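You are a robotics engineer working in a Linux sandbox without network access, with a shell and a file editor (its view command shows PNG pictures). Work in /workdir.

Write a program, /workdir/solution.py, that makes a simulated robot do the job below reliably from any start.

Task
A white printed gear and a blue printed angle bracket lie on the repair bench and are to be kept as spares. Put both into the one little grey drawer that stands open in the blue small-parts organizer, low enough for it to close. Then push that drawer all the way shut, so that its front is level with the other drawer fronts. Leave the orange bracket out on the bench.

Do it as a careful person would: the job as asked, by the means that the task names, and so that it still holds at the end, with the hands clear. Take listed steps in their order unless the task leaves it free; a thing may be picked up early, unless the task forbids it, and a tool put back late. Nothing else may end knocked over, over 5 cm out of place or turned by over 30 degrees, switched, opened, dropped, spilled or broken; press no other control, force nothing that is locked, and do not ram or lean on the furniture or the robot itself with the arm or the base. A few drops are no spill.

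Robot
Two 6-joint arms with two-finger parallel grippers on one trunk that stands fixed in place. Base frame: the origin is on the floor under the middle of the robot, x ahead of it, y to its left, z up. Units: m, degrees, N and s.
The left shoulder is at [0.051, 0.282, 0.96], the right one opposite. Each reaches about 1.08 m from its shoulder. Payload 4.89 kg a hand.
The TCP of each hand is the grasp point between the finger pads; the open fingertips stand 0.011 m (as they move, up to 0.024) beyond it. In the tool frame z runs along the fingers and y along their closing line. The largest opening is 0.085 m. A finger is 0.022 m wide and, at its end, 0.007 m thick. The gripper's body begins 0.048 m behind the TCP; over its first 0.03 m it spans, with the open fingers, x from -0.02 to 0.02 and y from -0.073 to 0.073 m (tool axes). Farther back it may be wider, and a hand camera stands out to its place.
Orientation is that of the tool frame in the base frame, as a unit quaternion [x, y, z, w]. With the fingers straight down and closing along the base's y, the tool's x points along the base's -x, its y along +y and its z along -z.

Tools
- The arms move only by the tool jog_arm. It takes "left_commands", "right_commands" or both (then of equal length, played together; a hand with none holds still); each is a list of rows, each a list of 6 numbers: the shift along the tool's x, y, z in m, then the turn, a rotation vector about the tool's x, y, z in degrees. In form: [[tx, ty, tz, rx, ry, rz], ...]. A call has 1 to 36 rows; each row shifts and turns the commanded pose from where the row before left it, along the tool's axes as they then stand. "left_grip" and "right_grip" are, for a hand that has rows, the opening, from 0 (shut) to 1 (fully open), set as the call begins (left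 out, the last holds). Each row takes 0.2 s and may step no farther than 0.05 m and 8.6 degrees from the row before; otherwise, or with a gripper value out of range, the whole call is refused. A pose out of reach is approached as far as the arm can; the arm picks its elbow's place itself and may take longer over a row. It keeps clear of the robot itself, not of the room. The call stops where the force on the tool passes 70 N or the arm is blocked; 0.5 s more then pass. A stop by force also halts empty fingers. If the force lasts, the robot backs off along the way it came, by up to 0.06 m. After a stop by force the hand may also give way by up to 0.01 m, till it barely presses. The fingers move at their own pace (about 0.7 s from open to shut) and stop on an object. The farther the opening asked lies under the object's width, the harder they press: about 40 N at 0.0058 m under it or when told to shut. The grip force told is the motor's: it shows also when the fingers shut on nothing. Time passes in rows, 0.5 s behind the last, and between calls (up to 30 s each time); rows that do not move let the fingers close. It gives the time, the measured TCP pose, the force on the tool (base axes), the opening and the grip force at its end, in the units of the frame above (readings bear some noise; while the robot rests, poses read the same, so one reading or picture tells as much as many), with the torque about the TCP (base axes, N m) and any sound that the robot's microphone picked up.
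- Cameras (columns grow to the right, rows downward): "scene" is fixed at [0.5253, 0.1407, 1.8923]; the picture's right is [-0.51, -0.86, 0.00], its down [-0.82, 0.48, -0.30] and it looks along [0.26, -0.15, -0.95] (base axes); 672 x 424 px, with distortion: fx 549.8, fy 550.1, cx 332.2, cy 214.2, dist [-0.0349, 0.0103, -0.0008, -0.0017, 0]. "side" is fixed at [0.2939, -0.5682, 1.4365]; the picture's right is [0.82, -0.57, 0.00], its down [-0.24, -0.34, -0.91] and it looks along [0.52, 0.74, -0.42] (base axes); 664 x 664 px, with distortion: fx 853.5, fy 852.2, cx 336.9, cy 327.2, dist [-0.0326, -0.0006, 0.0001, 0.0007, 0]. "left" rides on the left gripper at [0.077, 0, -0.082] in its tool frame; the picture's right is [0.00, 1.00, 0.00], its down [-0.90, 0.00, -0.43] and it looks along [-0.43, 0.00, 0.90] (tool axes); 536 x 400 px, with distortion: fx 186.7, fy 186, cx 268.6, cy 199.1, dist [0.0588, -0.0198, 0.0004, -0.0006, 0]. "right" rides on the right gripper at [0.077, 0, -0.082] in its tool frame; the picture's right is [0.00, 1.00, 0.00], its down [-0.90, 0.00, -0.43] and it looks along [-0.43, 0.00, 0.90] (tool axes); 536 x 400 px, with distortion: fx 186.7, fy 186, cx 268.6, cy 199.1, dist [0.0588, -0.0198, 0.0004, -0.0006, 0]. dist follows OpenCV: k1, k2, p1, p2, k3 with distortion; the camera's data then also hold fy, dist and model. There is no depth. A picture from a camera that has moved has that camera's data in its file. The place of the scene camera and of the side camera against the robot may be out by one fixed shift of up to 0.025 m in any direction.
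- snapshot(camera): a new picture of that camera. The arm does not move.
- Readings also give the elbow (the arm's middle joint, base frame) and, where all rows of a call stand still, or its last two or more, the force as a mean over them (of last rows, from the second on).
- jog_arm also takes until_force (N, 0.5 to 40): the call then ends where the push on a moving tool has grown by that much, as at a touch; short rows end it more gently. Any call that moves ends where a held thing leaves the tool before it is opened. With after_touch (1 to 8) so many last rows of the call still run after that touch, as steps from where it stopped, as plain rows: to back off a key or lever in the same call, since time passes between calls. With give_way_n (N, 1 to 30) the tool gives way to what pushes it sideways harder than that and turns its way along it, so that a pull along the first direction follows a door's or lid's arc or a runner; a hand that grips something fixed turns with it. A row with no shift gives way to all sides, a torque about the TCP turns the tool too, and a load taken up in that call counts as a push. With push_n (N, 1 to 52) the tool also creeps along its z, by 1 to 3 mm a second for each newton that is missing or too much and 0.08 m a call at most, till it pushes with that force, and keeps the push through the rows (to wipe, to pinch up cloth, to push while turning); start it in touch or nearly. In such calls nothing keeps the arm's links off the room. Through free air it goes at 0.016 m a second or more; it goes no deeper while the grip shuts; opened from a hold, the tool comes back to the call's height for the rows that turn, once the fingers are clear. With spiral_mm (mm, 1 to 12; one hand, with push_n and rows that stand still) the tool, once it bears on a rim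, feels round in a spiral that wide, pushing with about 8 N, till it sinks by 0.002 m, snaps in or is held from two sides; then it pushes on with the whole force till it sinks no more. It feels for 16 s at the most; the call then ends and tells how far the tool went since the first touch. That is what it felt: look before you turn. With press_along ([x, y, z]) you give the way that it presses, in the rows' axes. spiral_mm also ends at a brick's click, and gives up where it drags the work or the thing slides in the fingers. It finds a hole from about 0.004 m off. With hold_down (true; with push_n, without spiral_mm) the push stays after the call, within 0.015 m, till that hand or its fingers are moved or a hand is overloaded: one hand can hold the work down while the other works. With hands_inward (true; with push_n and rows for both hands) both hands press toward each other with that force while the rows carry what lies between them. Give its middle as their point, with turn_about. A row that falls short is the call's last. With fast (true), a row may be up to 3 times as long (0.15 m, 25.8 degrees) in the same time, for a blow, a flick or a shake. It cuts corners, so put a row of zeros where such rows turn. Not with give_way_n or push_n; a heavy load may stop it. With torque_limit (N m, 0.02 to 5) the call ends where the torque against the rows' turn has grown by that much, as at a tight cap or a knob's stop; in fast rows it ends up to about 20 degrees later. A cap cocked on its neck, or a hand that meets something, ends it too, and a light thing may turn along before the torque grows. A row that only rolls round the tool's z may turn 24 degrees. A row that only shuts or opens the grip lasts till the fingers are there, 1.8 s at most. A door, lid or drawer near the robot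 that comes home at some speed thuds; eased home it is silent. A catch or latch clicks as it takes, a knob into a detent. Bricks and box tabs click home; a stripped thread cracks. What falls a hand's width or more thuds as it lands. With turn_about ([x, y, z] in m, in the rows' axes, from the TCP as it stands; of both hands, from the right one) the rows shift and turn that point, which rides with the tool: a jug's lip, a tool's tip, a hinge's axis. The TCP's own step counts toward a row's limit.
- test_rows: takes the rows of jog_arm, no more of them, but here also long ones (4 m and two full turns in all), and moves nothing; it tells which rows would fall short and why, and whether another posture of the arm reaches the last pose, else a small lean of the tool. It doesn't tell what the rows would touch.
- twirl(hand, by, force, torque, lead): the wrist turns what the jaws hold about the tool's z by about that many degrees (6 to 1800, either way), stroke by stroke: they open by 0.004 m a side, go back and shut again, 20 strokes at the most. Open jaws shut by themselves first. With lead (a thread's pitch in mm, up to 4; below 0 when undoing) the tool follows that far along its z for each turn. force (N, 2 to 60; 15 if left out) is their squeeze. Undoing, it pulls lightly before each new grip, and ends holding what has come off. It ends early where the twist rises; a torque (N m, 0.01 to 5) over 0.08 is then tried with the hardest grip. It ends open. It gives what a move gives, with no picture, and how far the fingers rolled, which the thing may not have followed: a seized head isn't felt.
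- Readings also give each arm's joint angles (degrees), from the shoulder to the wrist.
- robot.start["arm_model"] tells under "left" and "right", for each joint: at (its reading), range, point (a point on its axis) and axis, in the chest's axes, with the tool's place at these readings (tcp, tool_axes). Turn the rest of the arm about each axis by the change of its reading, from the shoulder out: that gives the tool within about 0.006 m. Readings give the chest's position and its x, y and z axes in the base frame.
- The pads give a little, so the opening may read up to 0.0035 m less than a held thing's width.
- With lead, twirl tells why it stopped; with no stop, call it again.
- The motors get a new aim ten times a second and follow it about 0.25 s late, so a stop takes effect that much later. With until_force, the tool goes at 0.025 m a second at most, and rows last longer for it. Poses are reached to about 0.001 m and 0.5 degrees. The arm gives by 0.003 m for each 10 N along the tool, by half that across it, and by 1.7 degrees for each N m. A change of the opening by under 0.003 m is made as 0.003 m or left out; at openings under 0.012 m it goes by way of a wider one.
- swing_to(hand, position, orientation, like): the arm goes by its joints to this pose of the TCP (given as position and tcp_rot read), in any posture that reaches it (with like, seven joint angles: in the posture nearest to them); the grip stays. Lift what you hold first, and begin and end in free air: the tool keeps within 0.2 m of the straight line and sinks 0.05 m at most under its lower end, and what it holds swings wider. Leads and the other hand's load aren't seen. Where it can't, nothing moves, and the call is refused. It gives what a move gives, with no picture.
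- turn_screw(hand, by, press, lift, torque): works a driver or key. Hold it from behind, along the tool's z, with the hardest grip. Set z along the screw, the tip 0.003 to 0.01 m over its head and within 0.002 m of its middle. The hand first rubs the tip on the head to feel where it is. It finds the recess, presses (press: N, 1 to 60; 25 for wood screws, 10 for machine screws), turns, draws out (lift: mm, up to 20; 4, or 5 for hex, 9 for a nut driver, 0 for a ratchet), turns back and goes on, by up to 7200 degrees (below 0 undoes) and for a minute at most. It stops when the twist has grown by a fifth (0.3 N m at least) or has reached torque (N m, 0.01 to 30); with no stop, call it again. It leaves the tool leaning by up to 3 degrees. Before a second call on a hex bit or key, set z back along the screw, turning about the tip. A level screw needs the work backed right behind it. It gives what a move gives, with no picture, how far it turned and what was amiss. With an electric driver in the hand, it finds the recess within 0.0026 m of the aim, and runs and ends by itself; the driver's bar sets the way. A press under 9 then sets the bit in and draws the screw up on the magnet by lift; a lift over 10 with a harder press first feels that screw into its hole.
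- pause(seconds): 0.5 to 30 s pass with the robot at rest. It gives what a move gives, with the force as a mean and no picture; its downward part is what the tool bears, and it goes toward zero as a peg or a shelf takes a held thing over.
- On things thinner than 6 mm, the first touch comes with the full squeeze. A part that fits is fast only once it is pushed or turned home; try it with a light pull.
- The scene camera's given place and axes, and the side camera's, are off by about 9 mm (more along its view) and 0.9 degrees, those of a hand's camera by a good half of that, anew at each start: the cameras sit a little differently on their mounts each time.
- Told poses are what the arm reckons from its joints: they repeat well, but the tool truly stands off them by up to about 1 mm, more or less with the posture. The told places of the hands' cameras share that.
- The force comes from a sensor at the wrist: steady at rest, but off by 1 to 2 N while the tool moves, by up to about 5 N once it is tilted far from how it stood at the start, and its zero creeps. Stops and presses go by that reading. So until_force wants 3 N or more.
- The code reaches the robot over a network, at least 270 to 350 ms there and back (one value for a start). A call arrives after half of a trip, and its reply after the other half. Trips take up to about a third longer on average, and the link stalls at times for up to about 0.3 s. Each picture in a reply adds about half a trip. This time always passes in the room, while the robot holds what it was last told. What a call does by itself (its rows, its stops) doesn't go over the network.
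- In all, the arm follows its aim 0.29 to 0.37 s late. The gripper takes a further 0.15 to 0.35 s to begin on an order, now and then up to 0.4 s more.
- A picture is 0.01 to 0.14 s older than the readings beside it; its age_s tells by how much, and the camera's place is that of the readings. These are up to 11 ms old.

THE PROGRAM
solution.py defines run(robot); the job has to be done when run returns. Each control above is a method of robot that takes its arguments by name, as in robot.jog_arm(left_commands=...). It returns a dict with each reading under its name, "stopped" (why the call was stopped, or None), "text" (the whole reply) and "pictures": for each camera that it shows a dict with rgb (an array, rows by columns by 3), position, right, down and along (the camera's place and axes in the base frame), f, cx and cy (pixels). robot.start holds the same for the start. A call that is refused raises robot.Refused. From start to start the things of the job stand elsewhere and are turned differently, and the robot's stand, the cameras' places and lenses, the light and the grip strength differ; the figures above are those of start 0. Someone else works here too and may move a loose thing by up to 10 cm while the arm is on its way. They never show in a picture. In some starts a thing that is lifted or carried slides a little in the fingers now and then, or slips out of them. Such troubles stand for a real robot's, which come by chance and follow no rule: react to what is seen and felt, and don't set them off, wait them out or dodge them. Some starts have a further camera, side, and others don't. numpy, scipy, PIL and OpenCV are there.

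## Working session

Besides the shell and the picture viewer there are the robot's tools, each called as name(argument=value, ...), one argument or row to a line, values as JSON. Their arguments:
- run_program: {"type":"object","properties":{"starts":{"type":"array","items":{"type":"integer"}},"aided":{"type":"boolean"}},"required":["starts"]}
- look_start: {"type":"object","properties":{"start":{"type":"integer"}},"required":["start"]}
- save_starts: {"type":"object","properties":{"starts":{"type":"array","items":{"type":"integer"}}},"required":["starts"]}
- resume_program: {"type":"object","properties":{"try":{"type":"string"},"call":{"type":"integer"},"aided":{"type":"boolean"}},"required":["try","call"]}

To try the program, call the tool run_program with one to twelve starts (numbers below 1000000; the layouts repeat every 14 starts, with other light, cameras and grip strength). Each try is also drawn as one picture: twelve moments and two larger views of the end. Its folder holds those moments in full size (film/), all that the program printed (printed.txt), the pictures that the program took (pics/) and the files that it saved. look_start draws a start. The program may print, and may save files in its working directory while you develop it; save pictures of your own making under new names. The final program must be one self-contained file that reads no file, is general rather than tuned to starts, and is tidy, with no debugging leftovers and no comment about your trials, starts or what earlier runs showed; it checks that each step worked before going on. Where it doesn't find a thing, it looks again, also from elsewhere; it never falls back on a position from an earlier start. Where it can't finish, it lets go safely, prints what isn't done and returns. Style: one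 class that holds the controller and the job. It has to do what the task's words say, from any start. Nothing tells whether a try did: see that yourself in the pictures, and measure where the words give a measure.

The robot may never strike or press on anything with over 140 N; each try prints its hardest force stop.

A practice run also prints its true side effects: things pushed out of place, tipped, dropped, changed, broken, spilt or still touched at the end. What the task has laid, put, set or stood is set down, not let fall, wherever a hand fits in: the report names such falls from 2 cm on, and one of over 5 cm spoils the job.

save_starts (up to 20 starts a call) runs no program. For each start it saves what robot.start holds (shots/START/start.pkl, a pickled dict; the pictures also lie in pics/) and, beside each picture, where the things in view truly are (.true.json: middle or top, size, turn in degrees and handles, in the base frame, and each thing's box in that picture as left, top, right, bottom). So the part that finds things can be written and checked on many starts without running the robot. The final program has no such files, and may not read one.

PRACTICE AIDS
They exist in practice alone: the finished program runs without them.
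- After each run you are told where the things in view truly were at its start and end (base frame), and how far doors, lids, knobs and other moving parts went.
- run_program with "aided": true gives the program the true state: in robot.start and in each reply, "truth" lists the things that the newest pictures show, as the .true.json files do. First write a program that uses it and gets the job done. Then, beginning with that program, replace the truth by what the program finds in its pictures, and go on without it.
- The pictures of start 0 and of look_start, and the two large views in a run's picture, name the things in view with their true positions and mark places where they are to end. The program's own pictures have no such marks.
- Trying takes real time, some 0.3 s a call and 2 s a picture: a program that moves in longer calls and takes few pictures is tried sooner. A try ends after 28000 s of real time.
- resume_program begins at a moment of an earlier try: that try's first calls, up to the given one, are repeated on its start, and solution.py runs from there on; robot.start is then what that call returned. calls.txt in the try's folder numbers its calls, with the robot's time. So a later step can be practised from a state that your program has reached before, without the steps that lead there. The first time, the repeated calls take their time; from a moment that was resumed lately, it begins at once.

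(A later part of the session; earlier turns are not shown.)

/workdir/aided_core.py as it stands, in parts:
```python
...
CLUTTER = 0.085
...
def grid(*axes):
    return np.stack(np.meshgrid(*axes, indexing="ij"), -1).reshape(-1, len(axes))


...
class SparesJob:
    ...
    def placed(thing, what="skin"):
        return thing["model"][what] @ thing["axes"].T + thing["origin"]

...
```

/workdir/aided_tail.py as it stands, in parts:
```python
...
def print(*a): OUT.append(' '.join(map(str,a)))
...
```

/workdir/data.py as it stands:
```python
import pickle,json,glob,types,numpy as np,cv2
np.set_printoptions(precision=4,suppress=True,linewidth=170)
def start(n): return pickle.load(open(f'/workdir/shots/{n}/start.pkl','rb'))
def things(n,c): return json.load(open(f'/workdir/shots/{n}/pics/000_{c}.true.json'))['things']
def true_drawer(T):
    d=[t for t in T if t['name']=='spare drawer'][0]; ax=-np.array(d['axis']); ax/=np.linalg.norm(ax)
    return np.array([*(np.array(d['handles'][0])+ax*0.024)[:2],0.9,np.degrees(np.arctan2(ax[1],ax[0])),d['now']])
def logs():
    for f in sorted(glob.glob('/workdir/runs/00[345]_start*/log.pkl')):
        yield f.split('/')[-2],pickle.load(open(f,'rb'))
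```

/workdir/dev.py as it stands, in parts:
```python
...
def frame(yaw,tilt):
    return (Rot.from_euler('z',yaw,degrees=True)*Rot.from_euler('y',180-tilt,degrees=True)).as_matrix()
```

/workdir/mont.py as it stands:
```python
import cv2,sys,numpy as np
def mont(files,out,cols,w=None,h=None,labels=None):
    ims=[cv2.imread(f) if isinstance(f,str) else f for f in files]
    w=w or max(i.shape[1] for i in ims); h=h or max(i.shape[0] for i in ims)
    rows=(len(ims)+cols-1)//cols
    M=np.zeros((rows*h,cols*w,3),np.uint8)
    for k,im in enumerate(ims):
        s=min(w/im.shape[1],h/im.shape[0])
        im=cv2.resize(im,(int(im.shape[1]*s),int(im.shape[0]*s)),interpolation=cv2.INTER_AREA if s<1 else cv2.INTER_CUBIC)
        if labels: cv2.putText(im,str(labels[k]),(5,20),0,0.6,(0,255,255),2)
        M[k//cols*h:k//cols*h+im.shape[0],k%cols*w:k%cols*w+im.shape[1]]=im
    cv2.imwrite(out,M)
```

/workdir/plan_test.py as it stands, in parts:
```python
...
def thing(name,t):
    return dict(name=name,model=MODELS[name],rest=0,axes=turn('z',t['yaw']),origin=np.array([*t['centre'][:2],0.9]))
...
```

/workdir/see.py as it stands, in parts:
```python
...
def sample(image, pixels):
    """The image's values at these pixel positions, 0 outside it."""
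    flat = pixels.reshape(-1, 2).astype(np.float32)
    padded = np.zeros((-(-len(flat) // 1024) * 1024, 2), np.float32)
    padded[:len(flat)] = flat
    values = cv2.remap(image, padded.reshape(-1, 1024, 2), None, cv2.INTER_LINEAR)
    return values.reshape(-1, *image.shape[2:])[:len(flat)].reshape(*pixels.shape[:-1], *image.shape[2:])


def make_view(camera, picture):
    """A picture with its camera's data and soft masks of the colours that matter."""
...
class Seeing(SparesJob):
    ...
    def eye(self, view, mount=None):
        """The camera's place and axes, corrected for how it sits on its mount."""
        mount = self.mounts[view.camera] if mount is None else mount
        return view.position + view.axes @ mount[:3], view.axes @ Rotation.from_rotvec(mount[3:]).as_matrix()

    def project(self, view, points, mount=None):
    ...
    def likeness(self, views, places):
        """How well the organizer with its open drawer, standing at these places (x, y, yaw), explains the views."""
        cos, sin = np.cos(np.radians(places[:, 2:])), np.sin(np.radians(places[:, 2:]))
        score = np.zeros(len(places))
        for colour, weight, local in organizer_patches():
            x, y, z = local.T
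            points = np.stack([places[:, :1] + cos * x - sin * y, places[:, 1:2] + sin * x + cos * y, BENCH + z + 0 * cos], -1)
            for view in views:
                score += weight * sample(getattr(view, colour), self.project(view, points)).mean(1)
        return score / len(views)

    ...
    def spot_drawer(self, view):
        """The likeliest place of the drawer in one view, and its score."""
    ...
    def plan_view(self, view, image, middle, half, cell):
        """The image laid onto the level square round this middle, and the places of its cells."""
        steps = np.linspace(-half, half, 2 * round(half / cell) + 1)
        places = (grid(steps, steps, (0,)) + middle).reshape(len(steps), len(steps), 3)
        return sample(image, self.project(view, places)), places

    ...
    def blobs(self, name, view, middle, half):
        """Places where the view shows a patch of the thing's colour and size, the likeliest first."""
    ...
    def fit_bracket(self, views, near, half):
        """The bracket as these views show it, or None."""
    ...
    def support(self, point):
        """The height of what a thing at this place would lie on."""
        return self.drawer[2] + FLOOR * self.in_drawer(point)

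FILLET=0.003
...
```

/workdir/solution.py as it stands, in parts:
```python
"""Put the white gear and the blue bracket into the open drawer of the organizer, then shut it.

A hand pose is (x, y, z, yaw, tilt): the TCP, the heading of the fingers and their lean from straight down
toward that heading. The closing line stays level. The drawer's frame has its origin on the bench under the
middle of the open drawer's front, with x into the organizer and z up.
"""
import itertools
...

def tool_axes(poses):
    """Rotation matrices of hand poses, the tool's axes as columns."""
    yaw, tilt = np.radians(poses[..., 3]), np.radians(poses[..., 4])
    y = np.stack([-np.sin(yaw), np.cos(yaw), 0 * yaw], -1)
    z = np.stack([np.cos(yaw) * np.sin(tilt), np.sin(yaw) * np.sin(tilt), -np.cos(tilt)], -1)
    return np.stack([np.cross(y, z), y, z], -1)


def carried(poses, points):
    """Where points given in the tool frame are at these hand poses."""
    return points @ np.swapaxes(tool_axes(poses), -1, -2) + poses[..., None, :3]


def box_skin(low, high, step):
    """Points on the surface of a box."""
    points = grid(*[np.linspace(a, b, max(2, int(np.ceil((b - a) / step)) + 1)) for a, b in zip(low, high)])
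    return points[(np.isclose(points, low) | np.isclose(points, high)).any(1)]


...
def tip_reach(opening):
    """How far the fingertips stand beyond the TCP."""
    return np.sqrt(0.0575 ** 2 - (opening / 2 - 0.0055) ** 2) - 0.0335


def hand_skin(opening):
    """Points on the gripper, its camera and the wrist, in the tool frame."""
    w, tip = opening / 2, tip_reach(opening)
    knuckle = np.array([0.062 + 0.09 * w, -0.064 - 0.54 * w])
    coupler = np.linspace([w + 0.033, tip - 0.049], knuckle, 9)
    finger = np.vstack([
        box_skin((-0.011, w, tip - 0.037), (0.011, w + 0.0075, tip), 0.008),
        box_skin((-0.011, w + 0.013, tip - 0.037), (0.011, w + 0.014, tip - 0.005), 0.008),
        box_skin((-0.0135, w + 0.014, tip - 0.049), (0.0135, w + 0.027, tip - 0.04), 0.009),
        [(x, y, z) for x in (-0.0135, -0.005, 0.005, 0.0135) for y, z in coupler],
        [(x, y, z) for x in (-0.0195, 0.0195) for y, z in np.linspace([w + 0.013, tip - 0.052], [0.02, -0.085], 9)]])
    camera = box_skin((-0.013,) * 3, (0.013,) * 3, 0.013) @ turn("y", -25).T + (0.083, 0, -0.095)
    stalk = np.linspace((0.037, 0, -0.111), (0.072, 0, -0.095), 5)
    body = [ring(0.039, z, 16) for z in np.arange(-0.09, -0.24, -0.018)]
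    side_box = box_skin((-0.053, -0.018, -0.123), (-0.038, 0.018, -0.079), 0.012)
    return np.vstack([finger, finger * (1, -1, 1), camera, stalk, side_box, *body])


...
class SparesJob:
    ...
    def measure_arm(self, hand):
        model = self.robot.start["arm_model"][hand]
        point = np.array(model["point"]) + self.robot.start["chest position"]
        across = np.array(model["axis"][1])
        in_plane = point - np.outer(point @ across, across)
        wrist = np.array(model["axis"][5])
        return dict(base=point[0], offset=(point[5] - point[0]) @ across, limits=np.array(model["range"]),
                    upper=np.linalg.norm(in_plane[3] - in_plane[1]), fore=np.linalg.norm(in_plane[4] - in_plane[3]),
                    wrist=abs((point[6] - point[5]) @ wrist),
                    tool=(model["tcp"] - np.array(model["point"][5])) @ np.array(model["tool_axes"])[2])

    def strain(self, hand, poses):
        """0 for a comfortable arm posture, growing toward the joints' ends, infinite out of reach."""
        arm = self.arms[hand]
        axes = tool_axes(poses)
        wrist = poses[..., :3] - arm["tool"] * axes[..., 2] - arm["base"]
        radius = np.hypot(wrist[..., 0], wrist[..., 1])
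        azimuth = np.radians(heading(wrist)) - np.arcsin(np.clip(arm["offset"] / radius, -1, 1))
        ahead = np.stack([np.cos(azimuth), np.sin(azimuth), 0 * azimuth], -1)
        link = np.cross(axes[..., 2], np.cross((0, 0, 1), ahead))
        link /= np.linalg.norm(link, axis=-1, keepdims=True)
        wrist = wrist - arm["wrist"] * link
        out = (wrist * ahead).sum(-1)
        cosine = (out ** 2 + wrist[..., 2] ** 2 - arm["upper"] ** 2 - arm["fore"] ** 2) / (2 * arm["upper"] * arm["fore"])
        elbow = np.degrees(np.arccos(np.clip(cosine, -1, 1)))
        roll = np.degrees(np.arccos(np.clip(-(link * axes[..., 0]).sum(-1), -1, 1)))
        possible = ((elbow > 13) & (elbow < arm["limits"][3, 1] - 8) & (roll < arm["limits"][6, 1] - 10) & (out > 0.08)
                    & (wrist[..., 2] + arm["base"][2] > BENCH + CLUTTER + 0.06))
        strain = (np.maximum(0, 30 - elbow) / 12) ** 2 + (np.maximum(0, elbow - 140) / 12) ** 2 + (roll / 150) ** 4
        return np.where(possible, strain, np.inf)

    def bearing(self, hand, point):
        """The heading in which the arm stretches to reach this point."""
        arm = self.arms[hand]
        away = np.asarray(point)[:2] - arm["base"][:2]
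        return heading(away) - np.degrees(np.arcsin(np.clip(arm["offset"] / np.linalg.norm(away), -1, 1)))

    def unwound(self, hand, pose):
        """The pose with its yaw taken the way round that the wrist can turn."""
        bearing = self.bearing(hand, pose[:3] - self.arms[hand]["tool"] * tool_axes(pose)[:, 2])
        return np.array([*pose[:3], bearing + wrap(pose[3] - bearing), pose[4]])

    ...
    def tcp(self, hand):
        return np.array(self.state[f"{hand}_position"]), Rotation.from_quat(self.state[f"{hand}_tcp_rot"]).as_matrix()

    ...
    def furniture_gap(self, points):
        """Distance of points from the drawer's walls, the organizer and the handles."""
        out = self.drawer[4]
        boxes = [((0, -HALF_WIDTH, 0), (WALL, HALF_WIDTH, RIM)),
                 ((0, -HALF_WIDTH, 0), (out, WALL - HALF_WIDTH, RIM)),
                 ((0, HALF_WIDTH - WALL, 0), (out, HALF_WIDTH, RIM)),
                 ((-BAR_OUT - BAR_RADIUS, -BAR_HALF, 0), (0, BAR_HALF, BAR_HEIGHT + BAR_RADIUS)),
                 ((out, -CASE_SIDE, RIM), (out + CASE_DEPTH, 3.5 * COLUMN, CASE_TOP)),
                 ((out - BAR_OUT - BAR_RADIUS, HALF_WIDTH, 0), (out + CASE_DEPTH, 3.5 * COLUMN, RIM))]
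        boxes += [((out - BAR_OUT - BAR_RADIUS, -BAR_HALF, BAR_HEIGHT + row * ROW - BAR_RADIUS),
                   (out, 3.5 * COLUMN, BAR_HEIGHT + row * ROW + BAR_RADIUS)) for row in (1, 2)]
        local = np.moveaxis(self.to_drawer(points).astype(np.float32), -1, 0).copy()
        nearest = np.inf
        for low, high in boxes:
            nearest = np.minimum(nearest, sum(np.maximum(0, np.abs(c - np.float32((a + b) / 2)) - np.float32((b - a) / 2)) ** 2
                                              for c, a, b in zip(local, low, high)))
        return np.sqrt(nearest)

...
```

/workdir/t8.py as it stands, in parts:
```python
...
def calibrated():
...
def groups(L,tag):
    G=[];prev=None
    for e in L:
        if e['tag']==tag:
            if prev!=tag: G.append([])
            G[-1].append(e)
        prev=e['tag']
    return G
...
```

```bash
cd /workdir && cat > t11.py <<'E'
from data import *
from see import *
for n in range(20):
    s=start(n); j=Seeing(types.SimpleNamespace(start=s)); T=sum([things(n,c) for c in ('scene','side')],[]); D=true_drawer(T); out=f'{n:2d}'
    v=make_view('scene',s['pictures']['scene']); p,_=j.spot_drawer(v); j.mounts['scene'][:3]=v.axes.T@np.array([*(D[:2]-p[:2]),0])
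    for name in ('gear','bracket'):
        c=np.array([t for t in T if t['name']=='printed '+name][0]['centre'])
        out+=f' | {name}'+''.join(f" {sc:.2f}@{np.linalg.norm((pl-c)[:2])*1e3:.0f}" for sc,pl in j.blobs(name,v,D,0.8))
    print(out)
E
python3 t11.py
cat >> see.py <<'E'

def map_clutter(self, views, thing):
    """Carve out the space through which the views show bare bench or the thing itself; keep the distance from the rest."""
    cell = 0.004
    corner = np.array([*thing["origin"][:2] - 0.2, self.drawer[2]])
    points = corner + cell * grid(np.arange(101), np.arange(101), np.arange(45))
    filled = (points[:, 2] < corner[2] + CLUTTER) & (points[:, 2] > corner[2] + 0.006)
    for view in views:
        bare = (view.mat > 0.4).astype(np.uint8)
        outline = cv2.convexHull(self.project(view, self.placed(thing, "corners")).round().astype(np.int32))
        cv2.polylines(cv2.fillConvexPoly(bare, outline, 1), [outline], True, 1, 5)
        bare = cv2.morphologyEx(bare, cv2.MORPH_OPEN, np.ones((4, 4), np.uint8))
        filled[filled] = sample(bare.astype(np.float32), self.project(view, points[filled])) < 0.5
        self.dbg.append(bare)
    filled = filled.reshape(101, 101, 45)
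    filled[..., :2] = True
    filled = np.logical_and.accumulate(filled, axis=2)
    self.height=filled.sum(2)*cell
Seeing.map_clutter=map_clutter
E
cat > t12.py <<'E'
from t8 import *
from mont import mont
ims=[]
for name,L,j in calibrated():
    if name not in ('003_start0','004_start6','005_start21','005_start10'): continue
    E=groups(L,'bracket')[0]; V=[make_view(e['cam'],e['pic']) for e in E]
    b=j.fit_bracket(V,j.blobs('bracket',V[0],V[0].position,0.3)[0][1],0.025); j.dbg=[]
    j.map_clutter(V,b)
    ims+=[j.plan_view(V[1],V[1].rgb,b['origin'],0.2,0.001)[0][:,:,::-1].astype(np.uint8),cv2.resize(cv2.applyColorMap((j.height/0.09*255).astype(np.uint8),cv2.COLORMAP_JET),(401,401),interpolation=0)]
    for k in (0,2): ims.append((V[k].rgb[:,:,::-1]*(1-0.6*j.dbg[k][...,None]*np.array([1,1,0]))).astype(np.uint8))
mont(ims,'v/a.png',4,400,340)
E
python3 t12.py
```

```text
 0 | gear 1.00@12 0.88@428 0.68@573 0.61@676 0.60@543 | bracket 1.00@18 0.56@261 0.51@280 0.51@335 0.46@415
 1 | gear 1.00@9 0.72@149 0.71@586 0.69@424 0.69@406 | bracket 1.00@13
 2 | gear 1.00@3 0.73@207 0.70@723 0.67@752 0.60@421 | bracket 1.00@2
 3 | gear 1.00@1 0.75@178 0.71@533 0.71@654 0.69@712 | bracket 1.00@1 0.96@920 0.92@967 0.80@794 0.80@833
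 4 | gear 1.00@8 0.84@457 0.84@548 0.65@246 0.65@413 | bracket 1.00@10 0.75@518 0.62@597 0.52@543 0.52@509
 5 | gear 1.00@8 0.82@485 0.74@589 0.63@318 0.61@542 | bracket 1.00@10
 6 | gear 1.00@10 0.81@497 0.71@592 0.69@188 0.66@542 | bracket 1.00@15
 7 | gear 1.00@4 0.64@610 0.63@100 0.56@316 0.56@563 | bracket 1.00@8 1.00@1129 0.96@1178 0.85@1051 0.70@1007
 8 | gear 1.00@6 0.76@481 0.68@251 0.63@411 0.63@138 | bracket 1.00@6 0.85@850 0.84@994 0.76@933 0.70@811
 9 | gear 1.00@6 0.91@538 0.62@484 0.62@634 0.58@783 | bracket 1.00@7 0.86@972 0.85@834 0.76@905 0.72@784
10 | gear 0.92@505 0.85@10 0.78@434 0.74@619 0.69@393 | bracket 1.00@14
11 | gear 1.00@5 0.86@474 0.70@662 0.63@243 0.59@391 | bracket 1.00@7 0.58@558 0.56@562 0.54@647
12 | gear 1.00@14 0.88@389 0.64@149 0.62@980 0.61@311 | bracket 1.00@14 0.92@1051 0.87@913 0.86@983 0.57@862
13 | gear 1.00@5 0.76@714 0.66@157 0.60@707 0.59@243 | bracket 1.00@7
14 | gear 1.00@7 0.92@440 0.77@610 0.76@564 0.69@782 | bracket 1.00@13 0.85@1034 0.79@995 0.50@1001 0.45@1084
15 | gear 1.00@7 0.88@565 0.75@770 0.69@774 0.62@554 | bracket 1.00@8 0.62@456
16 | gear 1.00@16 0.75@490 0.71@404 0.69@208 0.67@238 | bracket 1.00@13
17 | gear 0.95@9 0.89@501 0.77@560 0.76@399 0.72@310 | bracket 1.00@4 0.48@489
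18 | gear 0.99@6 0.86@428 0.83@439 0.77@570 0.73@591 | bracket 1.00@6
19 | gear 1.00@9 0.64@215 0.62@923 0.62@650 0.58@194 | bracket 1.00@11
```

View /workdir/v/a.png

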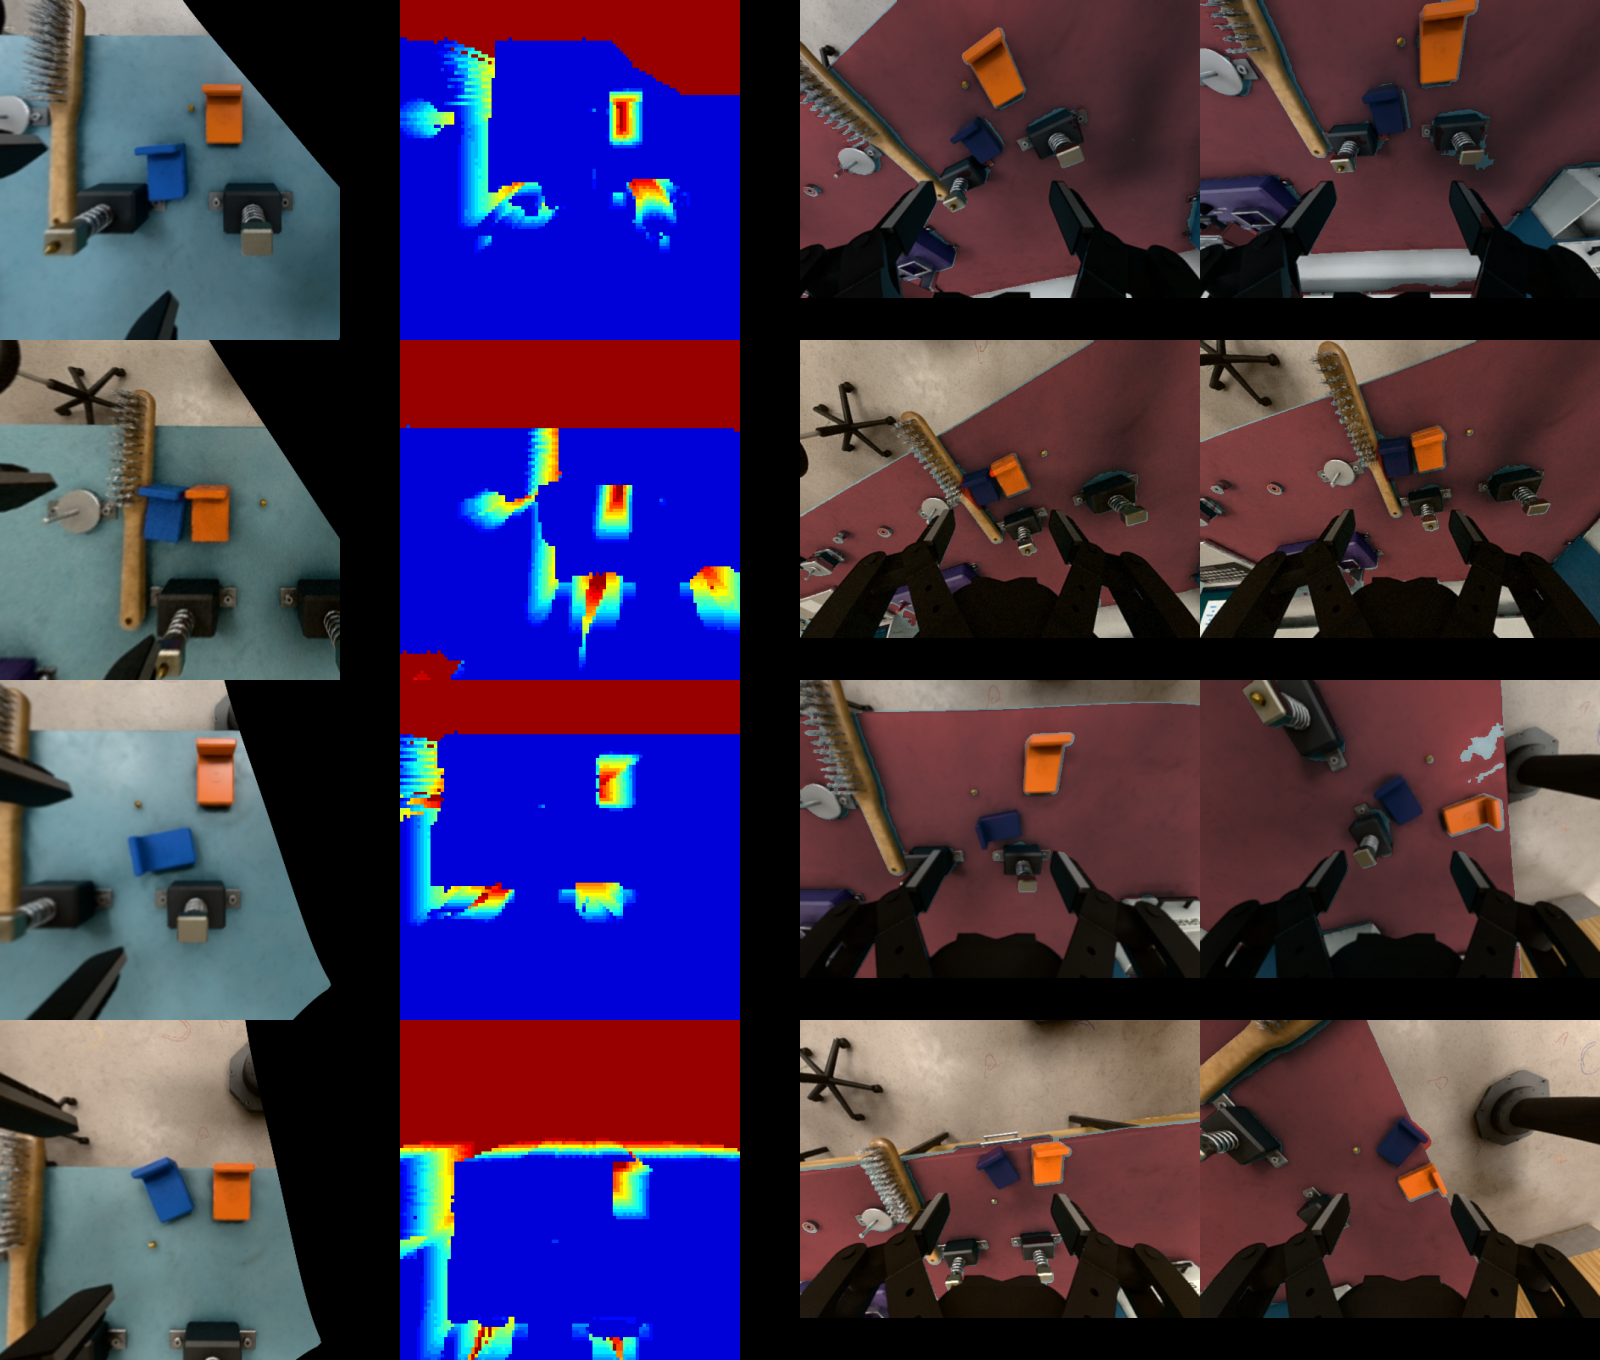

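```bash
cd /workdir
python3 - <<'E'
from data import *
from scipy.spatial.transform import Rotation as R
for name,L in logs():
    out=''
    for a,b in zip(L,L[1:]):
        if a['tag']==b['tag'] and 'held' in a['tag']:
            nm='printed '+a['tag'].split()[0]; h=a['cam']; rel=[]
            for e in (a,b):
                p=np.array(e['state'][h+'_position']); M=R.from_quat(e['state'][h+'_tcp_rot']).as_matrix()
                T=[t for t in e['truth'] if t['name']==nm and np.linalg.norm(np.array(t['centre'])-p)<0.06]
                if T: t=min(T,key=lambda t:np.linalg.norm(np.array(t['centre'])-p)); rel.append(((np.array(t['centre'])-p)@M*1e3).round().astype(int).tolist())
            out+=f' {nm[8:]} {rel}'
    print(name,out)
E
grep -h heard runs/00[45]_start*/out.txt | sed -E 's/w=.*pose=//' | cut -c1-60,150-330 | head -12; cat runs/005_start10/calls.txt | tail -8 | cut -c1-200
```

```text
003_start0  gear [[2, 0, 27], [1, 0, 27]] bracket [[9, 26, 25], [8, 26, 24]]
004_start1  gear [[0, 0, 25], [1, 0, 25]] bracket [[7, -27, 24], [8, -25, 25]]
004_start13  gear [[2, 0, 25], [2, 0, 25]] bracket [[9, -27, 25], [9, -26, 25]]
004_start2  gear [[2, 0, 26], [2, 0, 25]] bracket [[9, -25, 25], [9, -26, 24]]
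004_start3  gear [[2, 0, 25], [1, 0, 26]]
004_start4  gear [[1, -1, 27], [1, -1, 26]]
004_start6  gear [[1, 0, 25], [1, 1, 25]] bracket [[8, 26, 25], [8, 26, 25]]
004_start7  gear [[2, 0, 25], [2, 0, 26]]
005_start10  gear [[3, 0, 26], [3, 0, 26]] bracket [[10, 25, 25], [10, 25, 25]]
005_start11  gear [[3, 0, 28]] gear [[4, 0, 26], [4, 0, 27]] bracket [[10, -26, 25], [10, -27, 29]]
005_start12  gear [[3, 0, 27], [2, 0, 27]] bracket [[10, 26, 25], [10, 27, 25]]
005_start20  gear [[3, -1, 26], [2, -1, 26]] bracket [[11, 26, 24], [12, 26, 23]]
005_start21  gear [[4, 1, 28], [4, 1, 28]] bracket [[12, 27, 27], [19, 27, 38]]
005_start3  gear [[3, 0, 27], [3, 0, 27]] bracket [[11, 26, 25], [11, 25, 24]]
005_start5  gear [[1, -1, 25], [1, 0, 25]] bracket [[9, 26, 25], [9, 25, 25]]
005_start8  gear [[2, 1, 26], [1, 0, 25]] bracket [[8, 26, 25], [8, 26, 25]]
005_start9  gear [[2, 0, 26]] bracket [[9, 26, 24], [9, 26, 23]]
  [162.7] push: stop=stopped in row 14 (left hand): the forcine, as far along as the tool got [0.0032, 0.9853, 0.9332, 90.0, 29.8419] ['heard: thud']
  [45.5] carry: stop=stopped in row 4 (right hand): the held, 12.4269, 22.098] ['heard: thud']
  [125.1] push: stop=stopped in row 11 (left hand): the forcine, as far along as the tool got [1.0836, 0.2959, 0.9296, 0.1468, 39.7704] ['heard: thud']
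59 117.3 s jog_arm
60 119.4 s jog_arm
61 121.4 s jog_arm
62 128.5 s jog_arm
63 131.9 s jog_arm
64 134.5 s jog_arm
65 136.3 s jog_arm
66 136.8 s snapshot
```

```bash
cd /workdir && cat > main.py <<'E'
"""Put the white gear and the blue bracket into the open drawer of the organizer, then shut it.

A hand pose is (x, y, z, yaw, tilt): the TCP, the heading of the fingers and their lean from straight down
toward that heading. The closing line stays level. The drawer is (x, y, z, yaw, out): a frame on the bench under
the middle of its front, with x into the organizer and z up, and how far it stands out.
"""
import functools
import heapq
import itertools
from types import SimpleNamespace

import cv2
import numpy as np
from scipy import ndimage
from scipy.optimize import least_squares
from scipy.spatial.transform import Rotation

HANDS = ("left", "right")
FULL_OPENING = 0.085
BENCH, CLUTTER = 0.9, 0.085

# The drawer, its handle and the case of the organizer.
HALF_WIDTH, WALL, DEPTH, BOTTOM, FLOOR, RIM, OPEN = 0.0655, 0.003, 0.16, 0.0053, 0.008, 0.0655, 0.13
BAR_OUT, BAR_HEIGHT, BAR_HALF, BAR_RADIUS, POST_SIDE, POST_RADIUS = 0.024, 0.027, 0.0335, 0.004, 0.0234, 0.003
ROW, COLUMN, CASE_TOP, CASE_SIDE, CASE_DEPTH = 0.07, 0.136, 0.215, 0.071, 0.2

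# The gear and the bracket.
GEAR_RADIUS, GEAR_DISC, HUB_RADIUS, GEAR_HEIGHT, TEETH = 0.0248, 0.008, 0.009, 0.018, 16
LENGTH, WIDTH, HEIGHT, PLATE, UPRIGHT, FILLET = 0.06, 0.04, 0.036, 0.016, 0.008, 0.003

# How far a fit may move the case (x, y, z, yaw), the drawer in it, and a hand camera on its mount (shift, turn).
CASE_DOUBT, SLIDE_DOUBT = np.array([0.1, 0.1, 0.0002, 10]), 0.02
MOUNT_DOUBT = np.array([0.003, 0.003, 0.006, 0.005, 0.005, 0.005])


def turn(axis, degrees):
    return Rotation.from_euler(axis, degrees, degrees=True).as_matrix()


def wrap(degrees):
    return (degrees + 180.0) % 360.0 - 180.0


def heading(vector):
    return np.degrees(np.arctan2(vector[..., 1], vector[..., 0]))


def apart(a, b):
    """Level distance."""
    return np.linalg.norm(np.asarray(a)[..., :2] - np.asarray(b)[..., :2], axis=-1)


def ramp(values, zero, one):
    return np.clip((values - zero) / (one - zero), 0, 1)


def lack(values, wanted, unit):
    """A cost that grows as the values fall short of what is wanted."""
    return (np.maximum(0, wanted - values) / unit) ** 2


def grid(*axes):
    return np.stack(np.meshgrid(*axes, indexing="ij"), -1).reshape(-1, len(axes)).astype(float)


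def ring(radius, z, count):
    angle = np.linspace(0, 2 * np.pi, count, endpoint=False)
    return np.stack([radius * np.cos(angle), radius * np.sin(angle), np.full(count, z)], 1)


def box_skin(low, high, step):
    """Points on the surface of a box."""
    points = grid(*[np.linspace(a, b, max(2, int(np.ceil((b - a) / step)) + 1)) for a, b in zip(low, high)])
    return points[(np.isclose(points, low) | np.isclose(points, high)).any(1)]


def ranked(costs, examine, limit=1500):
    """Yields (total cost, index, details), cheapest first; examine(index) gives the further cost and the details."""
    ready = []
    for index in np.argsort(costs)[:min(limit, np.isfinite(costs).sum())]:
        while ready and ready[0][0] <= costs[index]:
            yield heapq.heappop(ready)
        extra, details = examine(index)
        if np.isfinite(extra):
            heapq.heappush(ready, (costs[index] + extra, index, details))
    while ready:
        yield heapq.heappop(ready)


def tool_axes(poses):
    """Rotation matrices of hand poses, the tool's axes as columns."""
    yaw, tilt = np.radians(poses[..., 3]), np.radians(poses[..., 4])
    y = np.stack([-np.sin(yaw), np.cos(yaw), 0 * yaw], -1)
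    z = np.stack([np.cos(yaw) * np.sin(tilt), np.sin(yaw) * np.sin(tilt), -np.cos(tilt)], -1)
    return np.stack([np.cross(y, z), y, z], -1)


def carried(poses, points):
    """Where points given in the tool frame are at these hand poses."""
    return points @ np.swapaxes(tool_axes(poses), -1, -2) + poses[..., None, :3]


def tip_reach(opening):
    """How far the fingertips stand beyond the TCP."""
    return np.sqrt(0.0575 ** 2 - (opening / 2 - 0.0055) ** 2) - 0.0335


@functools.lru_cache(None)
def hand_skin(opening):
    """Points on the gripper, its camera and the wrist, in the tool frame."""
    w, tip = opening / 2, tip_reach(opening)
    coupler = np.linspace([w + 0.033, tip - 0.049], [0.062 + 0.09 * w, -0.064 - 0.54 * w], 9)
    finger = np.vstack([
        box_skin((-0.011, w, tip - 0.037), (0.011, w + 0.0075, tip), 0.008),
        box_skin((-0.011, w + 0.013, tip - 0.037), (0.011, w + 0.014, tip - 0.005), 0.008),
        box_skin((-0.0135, w + 0.014, tip - 0.049), (0.0135, w + 0.027, tip - 0.04), 0.009),
        [(x, y, z) for x in (-0.0135, -0.005, 0.005, 0.0135) for y, z in coupler],
        [(x, y, z) for x in (-0.0195, 0.0195) for y, z in np.linspace([w + 0.013, tip - 0.052], [0.02, -0.085], 9)]])
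    camera = box_skin((-0.013,) * 3, (0.013,) * 3, 0.013) @ turn("y", -25).T + (0.083, 0, -0.095)
    stalk = np.linspace((0.037, 0, -0.111), (0.072, 0, -0.095), 5)
    body = [ring(0.039, z, 16) for z in np.arange(-0.09, -0.24, -0.018)]
    side_box = box_skin((-0.053, -0.018, -0.123), (-0.038, 0.018, -0.079), 0.012)
    return np.vstack([finger, finger * (1, -1, 1), camera, stalk, side_box, *body])


def resting(corners, axes, grips):
    """A way to lie, with its grips: (point, closing axis, width, height of the fingertips over the ground, cost)."""
    up = axes[2]
    foot = (corners @ up).min()
    return SimpleNamespace(axes=axes, foot=foot, grips=[
        (point + up * (foot + height - up @ point), np.array(axis), width, cost)
        for point, axis, width, height, cost in grips])


def gear_model():
    """A toothed disc with a hub on top."""
    skin = np.vstack([ring(GEAR_RADIUS, 0, 32), ring(GEAR_RADIUS, GEAR_DISC, 32), ring(HUB_RADIUS, GEAR_HEIGHT, 16)])
    around = ring(1, 0, 24)[:12]
    rests = [resting(skin, np.eye(3), [((0, 0, 0), a, 2 * HUB_RADIUS, GEAR_DISC + 0.0015, 0) for a in around]),
             resting(skin, turn("x", 180), [((0, 0, 0), a, 2 * GEAR_RADIUS - 0.001, 0.009, 0) for a in around])]
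    return SimpleNamespace(name="gear", colour="grey", corners=skin, skin=skin, inner=ring(0.017, GEAR_DISC, 24),
                           centre=np.array([0, 0, 0.0055]), rests=rests, tilt_scale=20)


def bracket_model():
    """A plate along x with an upright wall at its +x end."""
    def skin(inset, step):
        plate = np.array([(-LENGTH / 2, -WIDTH / 2, 0), (LENGTH / 2, WIDTH / 2, PLATE)])
        wall = np.array([(LENGTH / 2 - UPRIGHT, -WIDTH / 2, 0), (LENGTH / 2, WIDTH / 2, HEIGHT)])
        return np.vstack([box_skin(low + inset, high - inset, step) for low, high in (plate, wall)])

    x, y, z = np.eye(3)
    corners, wall_x = skin(0, 1), (LENGTH - UPRIGHT) / 2
    upright = [((wall_x, side, 0), x, UPRIGHT, PLATE + 0.0025, 0) for side in (-0.006, 0, 0.006)]
    on_side = [((wall_x, 0, HEIGHT - 0.005), x, UPRIGHT, 0.02, 0.5), ((-0.005, 0, PLATE / 2), z, PLATE, 0.018, 0)]
    slope = np.degrees(np.arctan2(HEIGHT - PLATE, LENGTH - UPRIGHT))
    rests = [resting(corners, np.eye(3), upright + [((0.018, 0, 0), y, WIDTH, 0.008, 3)]),
             resting(corners, turn("x", 90), on_side),
             resting(corners, turn("x", -90), on_side),
             resting(corners, turn("y", 180 + slope), [((along, 0, PLATE / 2), y, WIDTH, 0.012, 0) for along in (0.005, 0.015)]),
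             resting(corners, turn("y", 90), [((0, 0, PLATE / 2), z, PLATE, 0.04, 0)])]
    return SimpleNamespace(name="bracket", colour="blue", corners=corners, skin=skin(0, 0.008), core=skin(FILLET, 1),
                           inner=skin(FILLET, 0.008), centre=np.array([0.0034, 0, 0.0103]), rests=rests, tilt_scale=50)


GEAR, BRACKET = gear_model(), bracket_model()


def placed(thing, part="skin"):
    """Points of a thing's model where the thing is."""
    return getattr(thing.model, part) @ thing.axes.T + thing.origin


def middle_of(thing):
    return thing.axes @ thing.model.centre + thing.origin


def in_hand(thing, pose):
    """The thing in the tool frame of a hand at this pose."""
    axes = tool_axes(pose)
    return SimpleNamespace(model=thing.model, axes=axes.T @ thing.axes, origin=axes.T @ (thing.origin - pose[:3]))


def settling(model, axes):
    """For a thing let go in these orientations: its lean from the nearest low way to lie, and how far it then sinks."""
    up = axes[..., 2, :]
    low = [rest for rest in model.rests if np.ptp(model.corners @ rest.axes[2]) < RIM - FLOOR - 0.01]
    lean = np.array([np.degrees(np.arccos(np.clip(up @ rest.axes[2], -1, 1))) for rest in low])
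    height = np.array([model.centre @ rest.axes[2] - rest.foot for rest in low])
    return lean.min(0), up @ model.centre - (up @ model.corners.T).min(-1) - height[lean.argmin(0)]


def slid(drawer, out):
    """The drawer in the same case, standing out by this much."""
    yaw, shift = np.radians(drawer[3]), drawer[4] - out
    return np.array([drawer[0] + shift * np.cos(yaw), drawer[1] + shift * np.sin(yaw), drawer[2], drawer[3], out])


def sample(image, pixels):
    """The image's values at these pixel positions, 0 outside it."""
    flat = pixels.reshape(-1, 2)
    padded = np.zeros(((len(flat) // 1024 + 1) * 1024, 2), np.float32)
    padded[:len(flat)] = flat
    values = cv2.remap(image, padded.reshape(-1, 1024, 2), None, cv2.INTER_LINEAR)
    return values.reshape(-1, *image.shape[2:])[:len(flat)].reshape(pixels.shape[:-1] + image.shape[2:])


def wide_parts(mask, width, margin):
    """The parts of a mask that are at least this many pixels wide, grown by a margin."""
    core = cv2.erode(mask.astype(np.uint8), np.ones((width, width), np.uint8))
    return cv2.dilate(core, np.ones((width + 2 * margin,) * 2, np.uint8)).astype(np.float32)


def make_view(camera, picture):
    """A picture with its camera's data, soft masks of the colours that matter, and what the black gripper leaves clear."""
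    rgb = picture["rgb"].astype(np.float32)
    red, green, blue = np.moveaxis(np.log(cv2.GaussianBlur(rgb, (0, 0), 0.7) + 6), -1, 0)
    cyan, deep, lit = green - red, blue - green, ramp(blue, 3.3, 3.7)
    return SimpleNamespace(
        camera=camera, rgb=rgb, shade=np.log(rgb[..., 0] + 20), position=np.array(picture["position"]),
        axes=np.array([picture["right"], picture["down"], picture["along"]]).T,
        focus=np.array([picture["f"], picture.get("fy", picture["f"])]), centre=np.array([picture["cx"], picture["cy"]]),
        dist=np.array(picture.get("dist", np.zeros(5))), clear=1 - wide_parts(rgb.max(2) < 60, 15, 12),
        grey=ramp(cyan, 0.19, 0.11) * ramp(cyan, -0.3, -0.2) * ramp(green, 4.0, 4.4),
        mat=ramp(cyan, 0.11, 0.19) * ramp(cyan, 0.55, 0.42) * ramp(deep, 0.24, 0.16) * lit,
        case=ramp(cyan, 0.36, 0.48) * ramp(deep, 0.08, 0.15) * ramp(deep, 0.48, 0.38) * lit,
        blue=ramp(deep, 0.26, 0.44) * ramp(cyan, -0.2, -0.05) * lit)


# Points round the open drawer, in its frame, with the colour that is to be seen there and a weight.
PATCHES = [("grey", 1.5, grid((0.005, 0.03, 0.055, 0.08), (-0.055, -0.02, 0.02, 0.055), (RIM - 0.008,))),
           ("mat", 0.8, grid((-0.09, -0.05), (-0.06, 0, 0.06), (0.01,))),
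           ("mat", 0.8, grid((-0.02, 0.02, 0.06), (-0.115, -0.088, 0.088, 0.115), (0.035,))),
           ("mat", 0.4, grid((0.07,), np.linspace(0.15, 0.45, 6), (0,))),
           ("grey", 0.6, grid((OPEN,), np.linspace(-0.052, 0.46, 12), (0.085, 0.19))),
           ("case", 1.0, grid((OPEN + 0.012, OPEN + 0.05), np.linspace(-0.06, 0.45, 12), (CASE_TOP,))),
           ("case", 0.5, grid((OPEN + 0.03, OPEN + 0.09, OPEN + 0.15), (-0.06, -0.02), (CASE_TOP,))),
           ("case", -0.7, grid((OPEN - 0.016,), np.linspace(-0.06, 0.45, 12), (CASE_TOP,)))]


class SparesJob:
    def __init__(self, robot):
        self.robot = robot
        self.state = robot.start
        self.fixed_cameras = [camera for camera in ("scene", "side") if camera in robot.start["pictures"]]
        self.mounts = {camera: np.zeros(6) for camera in (*self.fixed_cameras, *HANDS)}
        self.arms = {hand: self.measure_arm(hand) for hand in HANDS}
        self.calibrated = set()
        self.hand = None
        self.holding = False
        self.drawer = None
        self.clutter = None
        self.failed_grasps = []
        self.stowed = {}

    # ------------------------------------------------------------------ arm geometry

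    def measure_arm(self, hand):
        model = {key: np.array(value) for key, value in self.robot.start["arm_model"][hand].items()}
        point, across = model["point"], model["axis"][1]
        in_plane = point - np.outer(point @ across, across)
        position, axes = self.tcp(hand)
        view = make_view(hand, self.robot.start["pictures"][hand])
        return SimpleNamespace(
            base=point[0] + self.robot.start["chest position"], offset=(point[5] - point[0]) @ across,
            upper=np.linalg.norm(in_plane[3] - in_plane[1]), fore=np.linalg.norm(in_plane[4] - in_plane[3]),
            wrist=abs((point[6] - point[5]) @ model["axis"][5]), tool=(model["tcp"] - point[5]) @ model["tool_axes"][2],
            limits=model["range"], camera_place=axes.T @ (view.position - position), camera_axes=axes.T @ view.axes)

    def strain(self, hand, poses):
        """0 for a comfortable arm posture, growing toward the joints' ends, infinite out of reach."""
        arm = self.arms[hand]
        axes = tool_axes(poses)
        wrist = poses[..., :3] - arm.tool * axes[..., 2] - arm.base
        radius = np.maximum(np.hypot(wrist[..., 0], wrist[..., 1]), abs(arm.offset))
        azimuth = np.radians(heading(wrist)) - np.arcsin(arm.offset / radius)
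        ahead = np.stack([np.cos(azimuth), np.sin(azimuth), 0 * azimuth], -1)
        link = np.cross(axes[..., 2], np.cross((0, 0, 1), ahead))
        link /= np.linalg.norm(link, axis=-1, keepdims=True)
        wrist = wrist - arm.wrist * link
        out = (wrist * ahead).sum(-1)
        cosine = (out ** 2 + wrist[..., 2] ** 2 - arm.upper ** 2 - arm.fore ** 2) / (2 * arm.upper * arm.fore)
        elbow = np.degrees(np.arccos(np.clip(cosine, -1, 1)))
        roll = np.degrees(np.arccos(np.clip(-(link * axes[..., 0]).sum(-1), -1, 1)))
        possible = ((elbow > 12) & (elbow < arm.limits[3, 1] - 8) & (roll < arm.limits[6, 1] - 10) & (out > 0.08)
                    & (wrist[..., 2] + arm.base[2] > BENCH + 0.12))
        return np.where(possible, lack(elbow, 30, 12) + lack(140, elbow, 12) + (roll / 150) ** 4, np.inf)

    def bearing(self, hand, point):
        """The heading in which the arm stretches to reach this point."""
        arm = self.arms[hand]
        away = np.asarray(point)[:2] - arm.base[:2]
        return heading(away) - np.degrees(np.arcsin(np.clip(arm.offset / np.linalg.norm(away), -1, 1)))

    def unwound(self, hand, pose):
        """The pose with its yaw taken the way round that the wrist can turn."""
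        bearing = self.bearing(hand, pose[:3] - self.arms[hand].tool * tool_axes(pose)[:, 2])
        return np.array([*pose[:3], bearing + wrap(pose[3] - bearing), pose[4]])

    def nearest_first(self, point):
        return sorted(HANDS, key=lambda hand: apart(self.arms[hand].base, point))

    # ------------------------------------------------------------------ moving

    def tcp(self, hand):
        return np.array(self.state[f"{hand}_position"]), Rotation.from_quat(self.state[f"{hand}_tcp_rot"]).as_matrix()

    def pose(self):
        position, axes = self.tcp(self.hand)
        yaw = heading(axes[:, 1]) - 90
        return np.array([*position, yaw, np.degrees(np.arctan2(axes[:, 2] @ turn("z", yaw)[:, 0], -axes[2, 2]))])

    def width(self):
        return self.state[f"{self.hand}_width"]

    def short_of(self, pose):
        return np.linalg.norm(self.pose()[:3] - pose[:3])

    def route(self, stations, step):
        """Poses from the present one through the stations, straight but for a bow round the arm's own base."""
        poses, base = [self.pose()], self.arms[self.hand].base
        for station in stations:
            start, end = self.unwound(self.hand, poses[-1]), self.unwound(self.hand, np.asarray(station, float))
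            change = end - start
            count = int(max(1, np.ceil(np.linalg.norm(change[:3]) / step), np.ceil(np.hypot(*change[3:]) / 7.5)))
            leg = start + np.outer(np.arange(1, count + 1) / count, change)
            widen = np.maximum(1, min(0.35, apart(start, base), apart(end, base)) / apart(leg, base))
            leg[:, :2] = base[:2] + (leg[:, :2] - base[:2]) * widen[:, None]
            poses.extend(leg)
        return np.array(poses[1:])

    def jog(self, rows, opening=None, **options):
        if opening is not None:
            options[f"{self.hand}_grip"] = float(np.clip(opening / FULL_OPENING, 0, 1))
        self.state = self.robot.jog_arm(**{f"{self.hand}_commands": rows + [[0.0] * 6]}, **options)
        if self.holding and (self.width() < 0.003 or "left the tool" in (self.state["stopped"] or "")):
            self.holding = False

    def move(self, *stations, step=0.04, **options):
        """Go through the stations; True if the hand got to the last one."""
        poses = self.route(stations, step)
        for first in range(0, len(poses), 35):
            position, axes = self.tcp(self.hand)
            rows = []
            for pose in poses[first:first + 35]:
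                shift = axes.T @ (pose[:3] - position)
                spin = Rotation.from_matrix(axes.T @ tool_axes(pose)).as_rotvec(degrees=True)
                shift *= min(1, 0.049 / max(np.linalg.norm(shift), 1e-9))
                spin *= min(1, 8.5 / max(np.linalg.norm(spin), 1e-9))
                rows.append([*map(float, shift), *map(float, spin)])
                position, axes = position + axes @ shift, axes @ Rotation.from_rotvec(spin, degrees=True).as_matrix()
            self.jog(rows, **options)
            if self.state["stopped"]:
                return False
        return self.short_of(poses[-1]) < 0.004

    def grip(self, opening):
        self.jog([[0.0] * 6], opening)

    def ease(self, goal):
        """Go gently to the goal, slowing near it, but only as far as a touch. Returns how far short that is."""
        held = self.holding
        if self.short_of(goal) > 0.02:
            start, end = self.unwound(self.hand, self.pose()), self.unwound(self.hand, goal)
            self.move(end + (start - end) * 0.014 / self.short_of(goal), step=0.005, until_force=5)
        if self.holding == held:
            self.move(goal, step=0.0015, until_force=3.5)
        return self.short_of(goal)

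    def travel(self, goal, held=None, opening=None):
        """Go to a pose in free air, keeping off the organizer and above what lies on the bench."""
        if self.drawer is None:
            return self.move(goal, opening=opening)
        start = self.pose()
        skin = hand_skin(FULL_OPENING if held is None else round(self.width(), 3))
        skin = skin if held is None else np.vstack([skin, placed(held)])
        ends = carried(np.array([start, goal]), skin)
        wanted_gap = min(0.02, 0.9 * self.furniture_gap(ends).min())
        wanted_height = min(BENCH + CLUTTER + 0.005, ends[..., 2].min())

        def cost(stations):
            path = self.route(stations, 0.012)
            points = carried(path, skin)
            return (10 * np.linalg.norm(np.diff([start, *stations], axis=0)[:, :3], axis=1).sum()
                    + lack(self.furniture_gap(points).min(), wanted_gap, 0.002)
                    + lack(points[..., 2].min(), wanted_height, 0.004) + 8 * np.isinf(self.strain(self.hand, path)).any())

        ways = [[goal]]
        for back, up in ((0, 0.02), (0.03, 0), (0.06, 0.015), (0.11, 0.015), (0.17, 0.03), (0.06, 0.08), (0, 0.15)):
            aside = np.array([*turn("z", self.drawer[3]) @ (-back, 0, up), 0, 0])
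            ways += [[goal + aside, goal], [start + aside, goal], [start + aside, goal + aside, goal]]
        return self.move(*min(ways, key=cost), step=0.04 if held is None else 0.03, opening=opening)

    def park(self, hand):
        self.hand = hand
        base = self.arms[hand].base
        rest = np.array([base[0] + 0.4, base[1], BENCH + 0.33, 0, 0])
        if self.short_of(rest) > 0.03:
            self.travel(rest, opening=FULL_OPENING)

    def use(self, hand):
        """Work with this hand from now on, with the other one out of its way."""
        if hand != self.hand:
            self.park(HANDS[1 - HANDS.index(hand)])
            self.hand = hand
        if self.calibrated and hand not in self.calibrated:
            self.calibrated.add(hand)
            self.fit_drawer(self.look_round_drawer(), mount=True)

    # ------------------------------------------------------------------ clearance

    def to_drawer(self, points):
        return (points - self.drawer[:3]) @ turn("z", self.drawer[3])

    def from_drawer(self, places):
        """Points or hand poses given in the drawer's frame, in the base frame."""
        places = np.array(places, float)
        places[..., :3] = places[..., :3] @ turn("z", self.drawer[3]).T + self.drawer[:3]
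        places[..., 3:4] += self.drawer[3]
        return places

    def in_drawer(self, point, margin=0.0):
        x, y, _ = self.to_drawer(np.asarray(point))
        return -margin < x < DEPTH and abs(y) < HALF_WIDTH + margin

    def ground(self, point):
        """The height of what a thing at this place would lie on."""
        return self.drawer[2] + FLOOR * self.in_drawer(point)

    def furniture_gap(self, points):
        """Distance of points from the drawer's walls, the organizer and the handles."""
        out, far_side, handle = self.drawer[4], 3.5 * COLUMN, BAR_OUT + BAR_RADIUS
        boxes = [((0, -HALF_WIDTH, 0), (WALL, HALF_WIDTH, RIM)),
                 ((0, -HALF_WIDTH, 0), (out, WALL - HALF_WIDTH, RIM)),
                 ((0, HALF_WIDTH - WALL, 0), (out, HALF_WIDTH, RIM)),
                 ((-handle, -BAR_HALF, 0), (0, BAR_HALF, BAR_HEIGHT + BAR_RADIUS)),
                 ((out, -CASE_SIDE, RIM), (out + CASE_DEPTH, far_side, CASE_TOP)),
                 ((out, -CASE_SIDE, 0), (out + CASE_DEPTH, -HALF_WIDTH, RIM)),
                 ((out - handle, HALF_WIDTH, 0), (out + CASE_DEPTH, far_side, RIM))]
        boxes += [((out - handle, -BAR_HALF, BAR_HEIGHT + row * ROW - BAR_RADIUS),
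                   (out, far_side, BAR_HEIGHT + row * ROW + BAR_RADIUS)) for row in (1, 2)]
        local = np.moveaxis(self.to_drawer(points).astype(np.float32), -1, 0).copy()
        nearest = np.inf
        for low, high in np.float32(boxes):
            nearest = np.minimum(nearest, sum(np.maximum(0, np.maximum(a - c, c - b)) ** 2 for c, a, b in zip(local, low, high)))
        return np.sqrt(nearest)

    def hidden(self, points, eye):
        """Whether the drawer or the organizer stands between these points and an eye."""
        return self.furniture_gap(np.linspace(points, np.broadcast_to(eye, points.shape), 100)).min(0) < 0.0015

    def clutter_gap(self, points):
        """Distance of points from whatever else may lie round the thing that was last looked at; negative within it."""
        if self.clutter is None:
            return np.ones(points.shape[:-1])
        index = np.moveaxis((points - self.clutter.corner) / self.clutter.cell, -1, 0)
        return ndimage.map_coordinates(self.clutter.distance, index, order=1, cval=1.0)

    def map_clutter(self, views, thing):
        """Carve away the space through which some view shows bare bench, the floor or the thing itself."""
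        cell, shape = 0.004, (101, 101, 28)
        corner = np.array([*thing.origin[:2] - 0.2, self.drawer[2]])
        points = corner + cell * grid(*map(np.arange, shape))
        height = points[:, 2] - corner[2]
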